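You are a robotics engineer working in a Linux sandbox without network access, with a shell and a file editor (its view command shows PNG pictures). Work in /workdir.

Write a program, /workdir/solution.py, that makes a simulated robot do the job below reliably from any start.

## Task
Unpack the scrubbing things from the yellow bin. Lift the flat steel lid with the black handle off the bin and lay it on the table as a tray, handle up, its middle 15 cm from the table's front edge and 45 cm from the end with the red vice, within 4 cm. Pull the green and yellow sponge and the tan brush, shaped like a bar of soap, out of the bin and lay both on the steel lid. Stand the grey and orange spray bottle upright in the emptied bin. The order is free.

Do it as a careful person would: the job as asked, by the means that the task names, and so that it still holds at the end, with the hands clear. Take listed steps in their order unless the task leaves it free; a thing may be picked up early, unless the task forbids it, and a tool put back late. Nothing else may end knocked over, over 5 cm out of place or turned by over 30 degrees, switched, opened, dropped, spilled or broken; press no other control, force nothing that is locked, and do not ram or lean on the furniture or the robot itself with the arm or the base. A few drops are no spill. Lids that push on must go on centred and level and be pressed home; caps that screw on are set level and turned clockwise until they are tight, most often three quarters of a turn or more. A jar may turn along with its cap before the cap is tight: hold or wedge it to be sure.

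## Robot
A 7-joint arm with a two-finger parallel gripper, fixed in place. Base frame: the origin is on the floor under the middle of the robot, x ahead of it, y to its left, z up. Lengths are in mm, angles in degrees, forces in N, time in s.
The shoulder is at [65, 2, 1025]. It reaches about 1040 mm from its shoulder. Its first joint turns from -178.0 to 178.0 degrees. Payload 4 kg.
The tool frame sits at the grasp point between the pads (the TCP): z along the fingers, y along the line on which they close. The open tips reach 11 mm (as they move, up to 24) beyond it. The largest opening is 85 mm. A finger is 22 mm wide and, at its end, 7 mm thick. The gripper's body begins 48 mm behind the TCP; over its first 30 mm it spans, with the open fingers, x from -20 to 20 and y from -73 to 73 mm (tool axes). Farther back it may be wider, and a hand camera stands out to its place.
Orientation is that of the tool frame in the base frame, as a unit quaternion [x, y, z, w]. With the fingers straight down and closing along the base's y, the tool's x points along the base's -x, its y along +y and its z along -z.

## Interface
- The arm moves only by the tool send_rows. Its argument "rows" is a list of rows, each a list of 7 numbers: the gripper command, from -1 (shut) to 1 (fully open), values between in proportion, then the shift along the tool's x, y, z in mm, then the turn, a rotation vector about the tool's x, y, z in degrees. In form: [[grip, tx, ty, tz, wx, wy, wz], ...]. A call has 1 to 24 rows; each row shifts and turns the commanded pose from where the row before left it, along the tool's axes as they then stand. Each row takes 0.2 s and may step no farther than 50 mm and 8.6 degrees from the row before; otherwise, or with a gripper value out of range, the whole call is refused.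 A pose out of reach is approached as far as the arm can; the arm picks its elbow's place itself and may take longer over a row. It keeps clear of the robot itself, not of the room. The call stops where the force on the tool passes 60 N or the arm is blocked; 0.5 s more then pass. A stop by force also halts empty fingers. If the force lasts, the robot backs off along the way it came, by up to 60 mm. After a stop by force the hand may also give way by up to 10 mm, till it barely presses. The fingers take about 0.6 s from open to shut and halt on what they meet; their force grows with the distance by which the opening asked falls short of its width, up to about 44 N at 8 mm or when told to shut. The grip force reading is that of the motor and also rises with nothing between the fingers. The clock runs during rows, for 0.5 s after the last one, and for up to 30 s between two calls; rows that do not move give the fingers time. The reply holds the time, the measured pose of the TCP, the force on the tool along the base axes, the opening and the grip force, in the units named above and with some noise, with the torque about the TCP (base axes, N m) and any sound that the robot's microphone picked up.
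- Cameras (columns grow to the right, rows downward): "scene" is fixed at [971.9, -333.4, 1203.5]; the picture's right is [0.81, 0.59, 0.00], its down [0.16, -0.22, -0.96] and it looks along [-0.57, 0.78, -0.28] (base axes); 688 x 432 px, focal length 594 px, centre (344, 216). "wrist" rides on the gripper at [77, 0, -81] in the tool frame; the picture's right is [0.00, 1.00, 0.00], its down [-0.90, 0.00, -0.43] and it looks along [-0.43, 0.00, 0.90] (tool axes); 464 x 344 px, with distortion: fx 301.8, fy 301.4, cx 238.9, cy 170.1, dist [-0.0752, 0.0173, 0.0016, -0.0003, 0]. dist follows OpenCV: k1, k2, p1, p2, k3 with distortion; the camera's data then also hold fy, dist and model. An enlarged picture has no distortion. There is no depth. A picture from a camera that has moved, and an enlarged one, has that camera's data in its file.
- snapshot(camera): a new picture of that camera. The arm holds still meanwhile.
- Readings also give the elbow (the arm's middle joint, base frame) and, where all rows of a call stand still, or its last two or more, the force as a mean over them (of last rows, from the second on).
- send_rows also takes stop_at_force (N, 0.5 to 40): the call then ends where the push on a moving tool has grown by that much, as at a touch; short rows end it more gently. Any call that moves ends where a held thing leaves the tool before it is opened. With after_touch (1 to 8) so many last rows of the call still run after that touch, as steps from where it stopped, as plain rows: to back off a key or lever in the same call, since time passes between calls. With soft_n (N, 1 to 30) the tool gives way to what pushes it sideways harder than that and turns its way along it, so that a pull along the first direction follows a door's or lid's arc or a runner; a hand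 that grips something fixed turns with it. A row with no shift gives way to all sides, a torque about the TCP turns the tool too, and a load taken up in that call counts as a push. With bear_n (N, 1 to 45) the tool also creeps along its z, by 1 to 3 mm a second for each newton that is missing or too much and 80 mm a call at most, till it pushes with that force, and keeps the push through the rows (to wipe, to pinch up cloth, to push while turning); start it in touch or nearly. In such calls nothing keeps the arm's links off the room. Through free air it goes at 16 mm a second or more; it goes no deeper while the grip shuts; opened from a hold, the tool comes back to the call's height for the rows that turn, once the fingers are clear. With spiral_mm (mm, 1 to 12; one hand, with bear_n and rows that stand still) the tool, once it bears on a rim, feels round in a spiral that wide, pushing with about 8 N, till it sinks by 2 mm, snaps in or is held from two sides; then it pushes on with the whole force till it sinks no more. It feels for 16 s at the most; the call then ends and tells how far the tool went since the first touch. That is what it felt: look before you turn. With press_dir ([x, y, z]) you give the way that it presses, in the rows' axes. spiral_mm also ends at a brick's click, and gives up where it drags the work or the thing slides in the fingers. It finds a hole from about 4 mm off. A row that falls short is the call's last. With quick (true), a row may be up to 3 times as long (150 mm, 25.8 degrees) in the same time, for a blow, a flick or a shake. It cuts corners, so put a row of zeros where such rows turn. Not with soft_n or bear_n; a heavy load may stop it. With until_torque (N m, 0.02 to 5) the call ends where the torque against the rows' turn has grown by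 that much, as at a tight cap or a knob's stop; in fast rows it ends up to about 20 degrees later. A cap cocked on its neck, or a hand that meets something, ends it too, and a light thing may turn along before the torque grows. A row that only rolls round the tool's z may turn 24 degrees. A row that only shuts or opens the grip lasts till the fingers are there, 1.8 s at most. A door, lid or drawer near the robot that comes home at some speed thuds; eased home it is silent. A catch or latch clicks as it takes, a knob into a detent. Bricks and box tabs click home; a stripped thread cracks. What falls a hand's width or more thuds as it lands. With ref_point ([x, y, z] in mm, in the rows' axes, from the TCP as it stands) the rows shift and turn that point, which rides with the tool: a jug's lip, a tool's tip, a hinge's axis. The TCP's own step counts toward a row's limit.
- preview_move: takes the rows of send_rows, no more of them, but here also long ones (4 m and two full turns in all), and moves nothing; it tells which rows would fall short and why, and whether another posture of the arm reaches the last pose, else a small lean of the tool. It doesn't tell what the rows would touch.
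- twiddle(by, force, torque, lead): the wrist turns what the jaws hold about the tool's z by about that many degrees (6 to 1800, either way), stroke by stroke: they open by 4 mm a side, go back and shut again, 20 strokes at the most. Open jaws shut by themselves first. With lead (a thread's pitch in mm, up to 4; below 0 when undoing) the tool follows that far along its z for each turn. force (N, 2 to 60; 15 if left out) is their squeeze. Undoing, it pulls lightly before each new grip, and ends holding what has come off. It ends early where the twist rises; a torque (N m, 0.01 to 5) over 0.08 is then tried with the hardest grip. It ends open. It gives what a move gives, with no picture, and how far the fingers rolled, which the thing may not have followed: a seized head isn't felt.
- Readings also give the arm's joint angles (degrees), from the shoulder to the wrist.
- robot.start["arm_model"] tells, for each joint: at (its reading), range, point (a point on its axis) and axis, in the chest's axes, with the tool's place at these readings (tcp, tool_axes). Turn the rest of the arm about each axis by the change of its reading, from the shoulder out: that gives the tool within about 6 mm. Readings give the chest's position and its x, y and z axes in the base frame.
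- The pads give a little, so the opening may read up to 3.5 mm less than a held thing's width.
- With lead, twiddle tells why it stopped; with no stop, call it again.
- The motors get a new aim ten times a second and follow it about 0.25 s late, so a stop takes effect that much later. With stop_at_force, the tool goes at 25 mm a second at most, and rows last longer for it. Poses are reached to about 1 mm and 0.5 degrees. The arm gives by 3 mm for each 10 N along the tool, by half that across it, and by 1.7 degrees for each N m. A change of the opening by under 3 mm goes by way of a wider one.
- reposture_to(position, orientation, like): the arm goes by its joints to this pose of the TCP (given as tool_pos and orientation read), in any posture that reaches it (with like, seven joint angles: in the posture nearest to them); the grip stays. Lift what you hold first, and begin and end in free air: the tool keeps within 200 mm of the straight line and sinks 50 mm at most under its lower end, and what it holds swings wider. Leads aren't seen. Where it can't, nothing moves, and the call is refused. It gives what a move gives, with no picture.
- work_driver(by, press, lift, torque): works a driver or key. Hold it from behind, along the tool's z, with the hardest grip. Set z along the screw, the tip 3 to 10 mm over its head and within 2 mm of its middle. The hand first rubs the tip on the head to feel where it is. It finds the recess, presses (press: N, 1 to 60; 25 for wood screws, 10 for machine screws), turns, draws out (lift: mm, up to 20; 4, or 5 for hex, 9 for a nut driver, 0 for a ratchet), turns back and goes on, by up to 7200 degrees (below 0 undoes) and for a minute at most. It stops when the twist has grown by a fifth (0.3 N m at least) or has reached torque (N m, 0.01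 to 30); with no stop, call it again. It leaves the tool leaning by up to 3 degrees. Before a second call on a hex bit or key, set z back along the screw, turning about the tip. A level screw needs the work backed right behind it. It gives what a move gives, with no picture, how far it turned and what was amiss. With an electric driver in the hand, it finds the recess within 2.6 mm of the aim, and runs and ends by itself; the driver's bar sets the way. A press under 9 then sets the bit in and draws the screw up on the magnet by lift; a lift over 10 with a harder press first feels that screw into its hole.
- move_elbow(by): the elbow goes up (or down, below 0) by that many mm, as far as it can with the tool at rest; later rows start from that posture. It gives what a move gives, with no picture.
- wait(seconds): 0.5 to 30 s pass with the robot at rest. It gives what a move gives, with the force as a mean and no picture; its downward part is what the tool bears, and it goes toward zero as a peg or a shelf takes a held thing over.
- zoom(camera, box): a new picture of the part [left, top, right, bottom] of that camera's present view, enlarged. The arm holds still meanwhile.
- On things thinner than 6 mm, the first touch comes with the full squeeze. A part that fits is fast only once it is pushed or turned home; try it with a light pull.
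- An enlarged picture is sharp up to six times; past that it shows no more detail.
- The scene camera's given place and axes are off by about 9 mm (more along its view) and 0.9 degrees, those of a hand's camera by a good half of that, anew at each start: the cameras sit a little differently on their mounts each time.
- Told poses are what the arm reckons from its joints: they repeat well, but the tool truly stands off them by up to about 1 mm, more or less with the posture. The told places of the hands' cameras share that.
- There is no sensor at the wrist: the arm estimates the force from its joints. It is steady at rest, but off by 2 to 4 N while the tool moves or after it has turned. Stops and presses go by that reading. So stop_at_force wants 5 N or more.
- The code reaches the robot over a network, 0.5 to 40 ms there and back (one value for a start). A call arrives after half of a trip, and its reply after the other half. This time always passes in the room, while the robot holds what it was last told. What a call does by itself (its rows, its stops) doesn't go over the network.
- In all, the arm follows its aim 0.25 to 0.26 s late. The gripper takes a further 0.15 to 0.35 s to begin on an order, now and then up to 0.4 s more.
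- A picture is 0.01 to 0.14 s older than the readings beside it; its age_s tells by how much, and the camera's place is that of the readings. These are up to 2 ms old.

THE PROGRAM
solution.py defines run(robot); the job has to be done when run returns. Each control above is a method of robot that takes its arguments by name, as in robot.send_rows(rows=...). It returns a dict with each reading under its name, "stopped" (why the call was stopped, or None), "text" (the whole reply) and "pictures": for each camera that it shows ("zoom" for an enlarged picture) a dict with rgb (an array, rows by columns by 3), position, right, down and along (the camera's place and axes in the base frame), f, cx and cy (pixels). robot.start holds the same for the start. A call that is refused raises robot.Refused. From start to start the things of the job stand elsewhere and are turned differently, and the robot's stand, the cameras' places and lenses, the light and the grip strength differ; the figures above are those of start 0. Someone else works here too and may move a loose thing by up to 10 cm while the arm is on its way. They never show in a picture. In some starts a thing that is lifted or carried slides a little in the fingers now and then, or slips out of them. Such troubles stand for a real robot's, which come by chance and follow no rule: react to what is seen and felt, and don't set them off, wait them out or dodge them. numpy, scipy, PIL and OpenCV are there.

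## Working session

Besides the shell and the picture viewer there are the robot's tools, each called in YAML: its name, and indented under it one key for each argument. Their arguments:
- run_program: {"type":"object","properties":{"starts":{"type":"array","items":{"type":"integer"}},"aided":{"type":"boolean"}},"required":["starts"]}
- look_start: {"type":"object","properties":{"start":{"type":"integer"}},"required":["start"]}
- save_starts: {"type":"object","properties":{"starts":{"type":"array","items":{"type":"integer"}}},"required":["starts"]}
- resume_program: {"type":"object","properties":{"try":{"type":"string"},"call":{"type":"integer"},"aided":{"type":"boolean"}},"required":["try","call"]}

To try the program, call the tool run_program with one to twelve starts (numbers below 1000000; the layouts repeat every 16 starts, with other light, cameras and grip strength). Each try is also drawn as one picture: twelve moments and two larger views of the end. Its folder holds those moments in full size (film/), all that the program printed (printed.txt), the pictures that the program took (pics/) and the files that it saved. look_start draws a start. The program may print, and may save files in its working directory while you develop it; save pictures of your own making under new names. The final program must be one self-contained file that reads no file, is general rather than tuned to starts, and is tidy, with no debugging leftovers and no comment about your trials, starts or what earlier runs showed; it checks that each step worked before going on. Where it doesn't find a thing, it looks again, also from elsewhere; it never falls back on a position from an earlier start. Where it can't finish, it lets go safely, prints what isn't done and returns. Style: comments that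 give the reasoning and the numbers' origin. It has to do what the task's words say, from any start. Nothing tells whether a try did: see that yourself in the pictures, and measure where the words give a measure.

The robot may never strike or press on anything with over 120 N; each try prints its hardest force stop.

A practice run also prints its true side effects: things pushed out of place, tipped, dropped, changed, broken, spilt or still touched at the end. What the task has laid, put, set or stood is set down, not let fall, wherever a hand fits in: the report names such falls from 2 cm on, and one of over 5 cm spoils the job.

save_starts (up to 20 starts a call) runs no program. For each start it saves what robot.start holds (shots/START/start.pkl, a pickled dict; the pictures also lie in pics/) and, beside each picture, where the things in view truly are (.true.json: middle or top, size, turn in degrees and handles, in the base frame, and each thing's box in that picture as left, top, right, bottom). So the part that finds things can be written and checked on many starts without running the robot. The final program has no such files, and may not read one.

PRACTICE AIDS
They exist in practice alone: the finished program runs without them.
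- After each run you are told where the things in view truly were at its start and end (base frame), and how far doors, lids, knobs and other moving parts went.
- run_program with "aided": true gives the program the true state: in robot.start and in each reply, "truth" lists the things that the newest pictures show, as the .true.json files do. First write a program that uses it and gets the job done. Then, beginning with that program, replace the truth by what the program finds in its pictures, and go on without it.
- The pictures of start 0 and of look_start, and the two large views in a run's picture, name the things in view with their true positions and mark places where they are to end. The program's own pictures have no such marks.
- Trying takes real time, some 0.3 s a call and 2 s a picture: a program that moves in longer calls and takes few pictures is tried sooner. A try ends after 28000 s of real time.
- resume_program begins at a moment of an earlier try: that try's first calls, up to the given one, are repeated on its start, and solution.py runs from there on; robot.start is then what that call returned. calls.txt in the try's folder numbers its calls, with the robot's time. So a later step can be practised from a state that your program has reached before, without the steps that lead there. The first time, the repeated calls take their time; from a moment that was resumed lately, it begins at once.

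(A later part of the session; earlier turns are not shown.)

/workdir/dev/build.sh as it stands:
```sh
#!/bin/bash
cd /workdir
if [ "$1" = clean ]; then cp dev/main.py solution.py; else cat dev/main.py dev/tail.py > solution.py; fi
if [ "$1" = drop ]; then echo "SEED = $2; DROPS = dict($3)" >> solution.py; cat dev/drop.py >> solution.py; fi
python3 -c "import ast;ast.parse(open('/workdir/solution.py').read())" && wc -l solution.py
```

```bash
cd /workdir; for s in 2021 31524 71234; do echo "== $s"; grep -n -A1 " carry " runs/034_start$s/out.txt | grep -B1 "parts brush" | cut -c1-130; python3 - <<EOF
import re
def L(d): return [(int(l.split()[0]), float(l.split()[1]), l.split()[3]) for l in open(d+'/calls.txt') if l[0].isdigit()]
for d in ('runs/033_start$s','runs/034_start$s'):
    c=L(d); print(d[5:8], ' '.join('%d:%s%.1f'%(n,k[:2],t-c[i-1][1]) for i,(n,t,k) in enumerate(c) if 58<=n<=82))
EOF
done; grep -n "^  #6[0-9]\|^  #7[0-6]" runs/034_start2021/out.txt | cut -c1-100
```

```text
== 2021
104:  #72 t=193.0 carry [462.2, 379.5, 838.6] F [-1.8, 0.6, -2.2] w 36.0 31.9 [48 45  8 79 -5 57 98] E1323  
105-      truth parts brush [457.0, 385.0, 781.0] -> [469.0, 373.0, 826.0] -42.0 0 rel [  7.  -6. -13.]
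106:  #73 t=195.8 carry [461.8, 379.3, 949.0] F [0.1, 0.5, -2.2] w 36.0 31.8 [49 38  8 71 -4 72 98] E1357  
107-      truth parts brush [469.0, 373.0, 826.0] -> [469.0, 373.0, 936.0] -42.0 0 rel [  7.  -6. -13.]
033 58:sn0.0 59:se2.4 60:sn0.0 61:se3.3 62:sn0.1 63:re8.3 64:se2.2 65:se1.7 66:sn0.0 67:se5.4 68:se1.2 69:sn0.0 70:se2.4 71:se2.0 72:se1.1 73:se1.9 74:se2.2 75:se1.7 76:se1.5 77:se2.4 78:re5.6 79:se3.2 80:se1.6 81:sn0.0 82:se6.8
034 58:se2.5 59:sn0.0 60:se2.9 61:sn0.0 62:re7.7 63:se2.2 64:se1.7 65:sn0.1 66:se5.5 67:se1.2 68:sn0.0 69:se2.4 70:se2.0 71:se1.1 72:se1.9 73:se2.8 74:se4.6 75:se2.6 76:se2.9 77:sn0.0 78:se6.5 79:se1.2 80:se1.5 81:se2.6 82:se3.2
== 31524
103:  #70 t=180.3 carry [523.8, 443.9, 840.5] F [-0.4, 0.8, -0.6] w 35.9 43.6 [ 56  49  26  74 -30  51  33] E1297  
104-      truth parts brush [535.0, 461.0, 781.0] -> [526.0, 448.0, 825.0] -124.0 1 rel [  2.   4. -16.]
105:  #71 t=183.0 carry [523.6, 444.1, 950.3] F [0.2, -1.4, -1.0] w 35.9 43.9 [ 57  43  30  66 -26  65  28] E1332  
106-      truth parts brush [526.0, 448.0, 825.0] -> [526.0, 448.0, 935.0] -124.0 1 rel [  2.   4. -15.]
033 58:se3.5 59:sn0.0 60:se5.5 61:se1.7 62:sn0.0 63:se5.4 64:se1.1 65:sn0.1 66:se2.4 67:se1.5 68:se1.1 69:se1.9 70:se2.7 71:se4.6 72:se3.3 73:se1.7 74:se0.8 75:se2.0 76:re3.0 77:se2.4 78:se1.5 79:sn0.0 80:se6.4 81:sn0.0 82:se2.2
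034 58:sn0.0 59:se3.4 60:sn0.1 61:se5.8 62:se1.7 63:sn0.0 64:se5.4 65:se1.1 66:sn0.1 67:se2.4 68:se1.5 69:se1.1 70:se1.9 71:se2.7 72:se4.7 73:se2.6 74:se2.7 75:sn0.1 76:se6.8 77:se1.2 78:se1.9 79:se2.5 80:se3.0 81:se1.7 82:sn0.0
== 71234
101:  #67 t=171.6 carry [472.4, 371.5, 839.4] F [-0.4, -1.7, 1.1] w 35.7 35.7 [ 48  38  10  95 -10  35   8] E1354  
102-      truth parts brush [490.0, 387.0, 781.0] -> [477.0, 376.0, 825.0] -138.0 0 rel [  5.   4. -14.]
103:  #68 t=174.3 carry [472.7, 373.8, 948.9] F [-1.6, 0.2, 1.0] w 35.7 35.4 [50 30 13 87 -8 52  6] E1389  
104-      truth parts brush [477.0, 376.0, 825.0] -> [477.0, 378.0, 934.0] -138.0 0 rel [  4.   4. -15.]
033 58:se6.5 59:se1.7 60:sn0.1 61:se5.4 62:se1.1 63:sn0.1 64:se2.4 65:se2.0 66:se1.2 67:se1.9 68:se2.8 69:se4.9 70:se3.2 71:se1.7 72:se0.8 73:se2.0 74:re2.2 75:se2.8 76:se1.6 77:sn0.0 78:se7.7 79:sn0.0 80:se2.2 81:sn0.1 82:se4.2
034 58:se6.0 59:se1.8 60:sn0.0 61:se5.4 62:se1.2 63:sn0.0 64:se2.5 65:se2.0 66:se1.2 67:se1.9 68:se2.7 69:se4.8 70:se2.8 71:se3.0 72:sn0.0 73:se6.6 74:se1.2 75:se1.5 76:se2.6 77:se2.4 78:re3.5 79:se2.1 80:sn0.0 81:sn4.0 82:se4.1
89:  #60 t=167.2 find/look/travel [461.3, 319.4, 1129.8] F [0.8, -1.3, 2.2] w 85.2 0.0 [ 73  17  50 
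90:  #61 pic 20 find/look
93:  #62 REPOSTURE t=174.9 [450.5, 390.2, 1099.6] [50 36 10 47 -5 99 96] E1367 
94:  #63 t=177.1 take/approach/travel [449.6, 390.9, 948.6] F [-1.2, -0.9, -0.5] w 85.2 0.1 [50 38  
95:  #64 t=178.8 take/open_to [449.8, 390.9, 949.2] F [-0.5, -1.6, -0.1] w 52.0 0.0 [50 38  8 71 -3 
96:  #65 pic 21 take/still_there
98:  #66 t=184.4 take/feel [450.8, 390.7, 843.1] F [0.1, 0.2, -0.2] w 52.0 0.0 [50 44  8 79 -4 58 96
99:  #67 t=185.6 take/feel [450.9, 390.4, 830.0] F [0.7, -0.3, 0.2] w 52.0 0.1 [50 45  7 80 -4 56 96
100:  #68 pic 22 take/still_there
101:  #69 t=188.0 take/feel [449.8, 391.3, 793.7] F [-1.2, 0.0, -0.3] w 52.0 0.1 [50 49  8 81 -6 52 
102:  #70 t=190.0 take/open_to [449.8, 391.4, 794.1] F [-0.9, 0.2, 0.2] w 36.0 32.0 [50 48  8 81 -6 
103:  #71 t=191.1 take/open_to [449.8, 391.4, 794.1] F [-0.8, 0.1, 0.1] w 36.0 31.5 [50 48  8 81 -6 
104:  #72 t=193.0 carry [462.2, 379.5, 838.6] F [-1.8, 0.6, -2.2] w 36.0 31.9 [48 45  8 79 -5 57 98]
106:  #73 t=195.8 carry [461.8, 379.3, 949.0] F [0.1, 0.5, -2.2] w 36.0 31.8 [49 38  8 71 -4 72 98] 
108:  #74 t=200.4 carry/deliver/travel [461.4, 379.6, 1008.4] F [-0.4, -0.2, -1.4] w 36.0 31.8 [48 3
110:  #75 t=203.0 carry/deliver/travel [338.6, 507.1, 1009.2] F [0.1, -0.8, -0.4] w 36.0 31.7 [65 40
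112:  #76 t=205.9 carry/deliver/travel [216.7, 634.9, 891.8] F [0.0, -1.5, -2.0] w 36.0 31.7 [79 56 
```

```bash
cd /workdir && dev/build.sh clean && cmp solution.py runs/033_start84563/solution.py && cmp solution.py runs/032_start2008/solution.py && echo "same file as in the 24 unaided tries"; grep -nE "open\(|pickle|truth|import (os|sys|time)|sleep" solution.py; grep -niE "(#|\"\"\").*(trial|earlier|debug|layout|start [0-9])" solution.py; grep -n "print(" solution.py; awk 'length>120' solution.py | wc -l
python3 - <<'EOF'
import numpy as np
G={0:(226,693),1:(155,622),7:(155,622),9:(155,622),2:(191,658),6:(191,658),3:(226,622),8:(226,622),4:(261,658),5:(261,658),10:(155,693),13:(155,693),15:(155,693),11:(120,658),14:(120,658),12:(191,587)}
R={2020:(268,655),2021:(262,658),2022:(184,665),2023:(158,624),31524:(263,658),47701:(256,659),58310:(186,665),69927:(157,624),71234:(192,656),84563:(231,618),90011:(123,656),123456:(228,690)}
print({s:round(float(np.linalg.norm(np.subtract(l,G[s%16])))) for s,l in R.items()})
EOF
```

```text
1482 solution.py
same file as in the 24 unaided tries
227:def footprint(name, place):
1185:            margin = inset(footprint(name, berth), 'lid', lid)
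1197:            room = clearances(footprint(name, berth), blocks).min()
1219:                if clearances(footprint('bottle', end), blocks).min() > 8 and (in_bin or self.on_table(end.xy))]
1246:            spots = [xy for xy in spots if inset(footprint(name, place._replace(xy=xy)), 'bin', self.at['bin']) > 10]
1253:            way = [footprint(name, place._replace(xy=place.xy + share * (xy - place.xy))) for share in (0.6, 1)]
1347:        ledge = to_local(self.at['bin'], footprint(name, place))[:, 0].min() + 101 - 14
1399:                solid = np.vstack([footprint(name, Place(np.zeros(2), 0, 0)), HULLS[name]])
1432:                and inset(footprint(name, place), 'lid', self.at['lid']) > -3)
1468:                print(f'Looking again: {why}.')
1478:        print(f'Stopped: {why}.')
1480:        print(f'Not in place, or not seen to be: {", ".join(job.undone)}.')
1482:        print('Done: the lid is on the table with the brush and the sponge on it, and the bottle stands in the bin.')
0
{2020: 8, 2021: 1, 2022: 10, 2023: 4, 31524: 2, 47701: 5, 58310: 9, 69927: 3, 71234: 2, 84563: 6, 90011: 4, 123456: 4}
```

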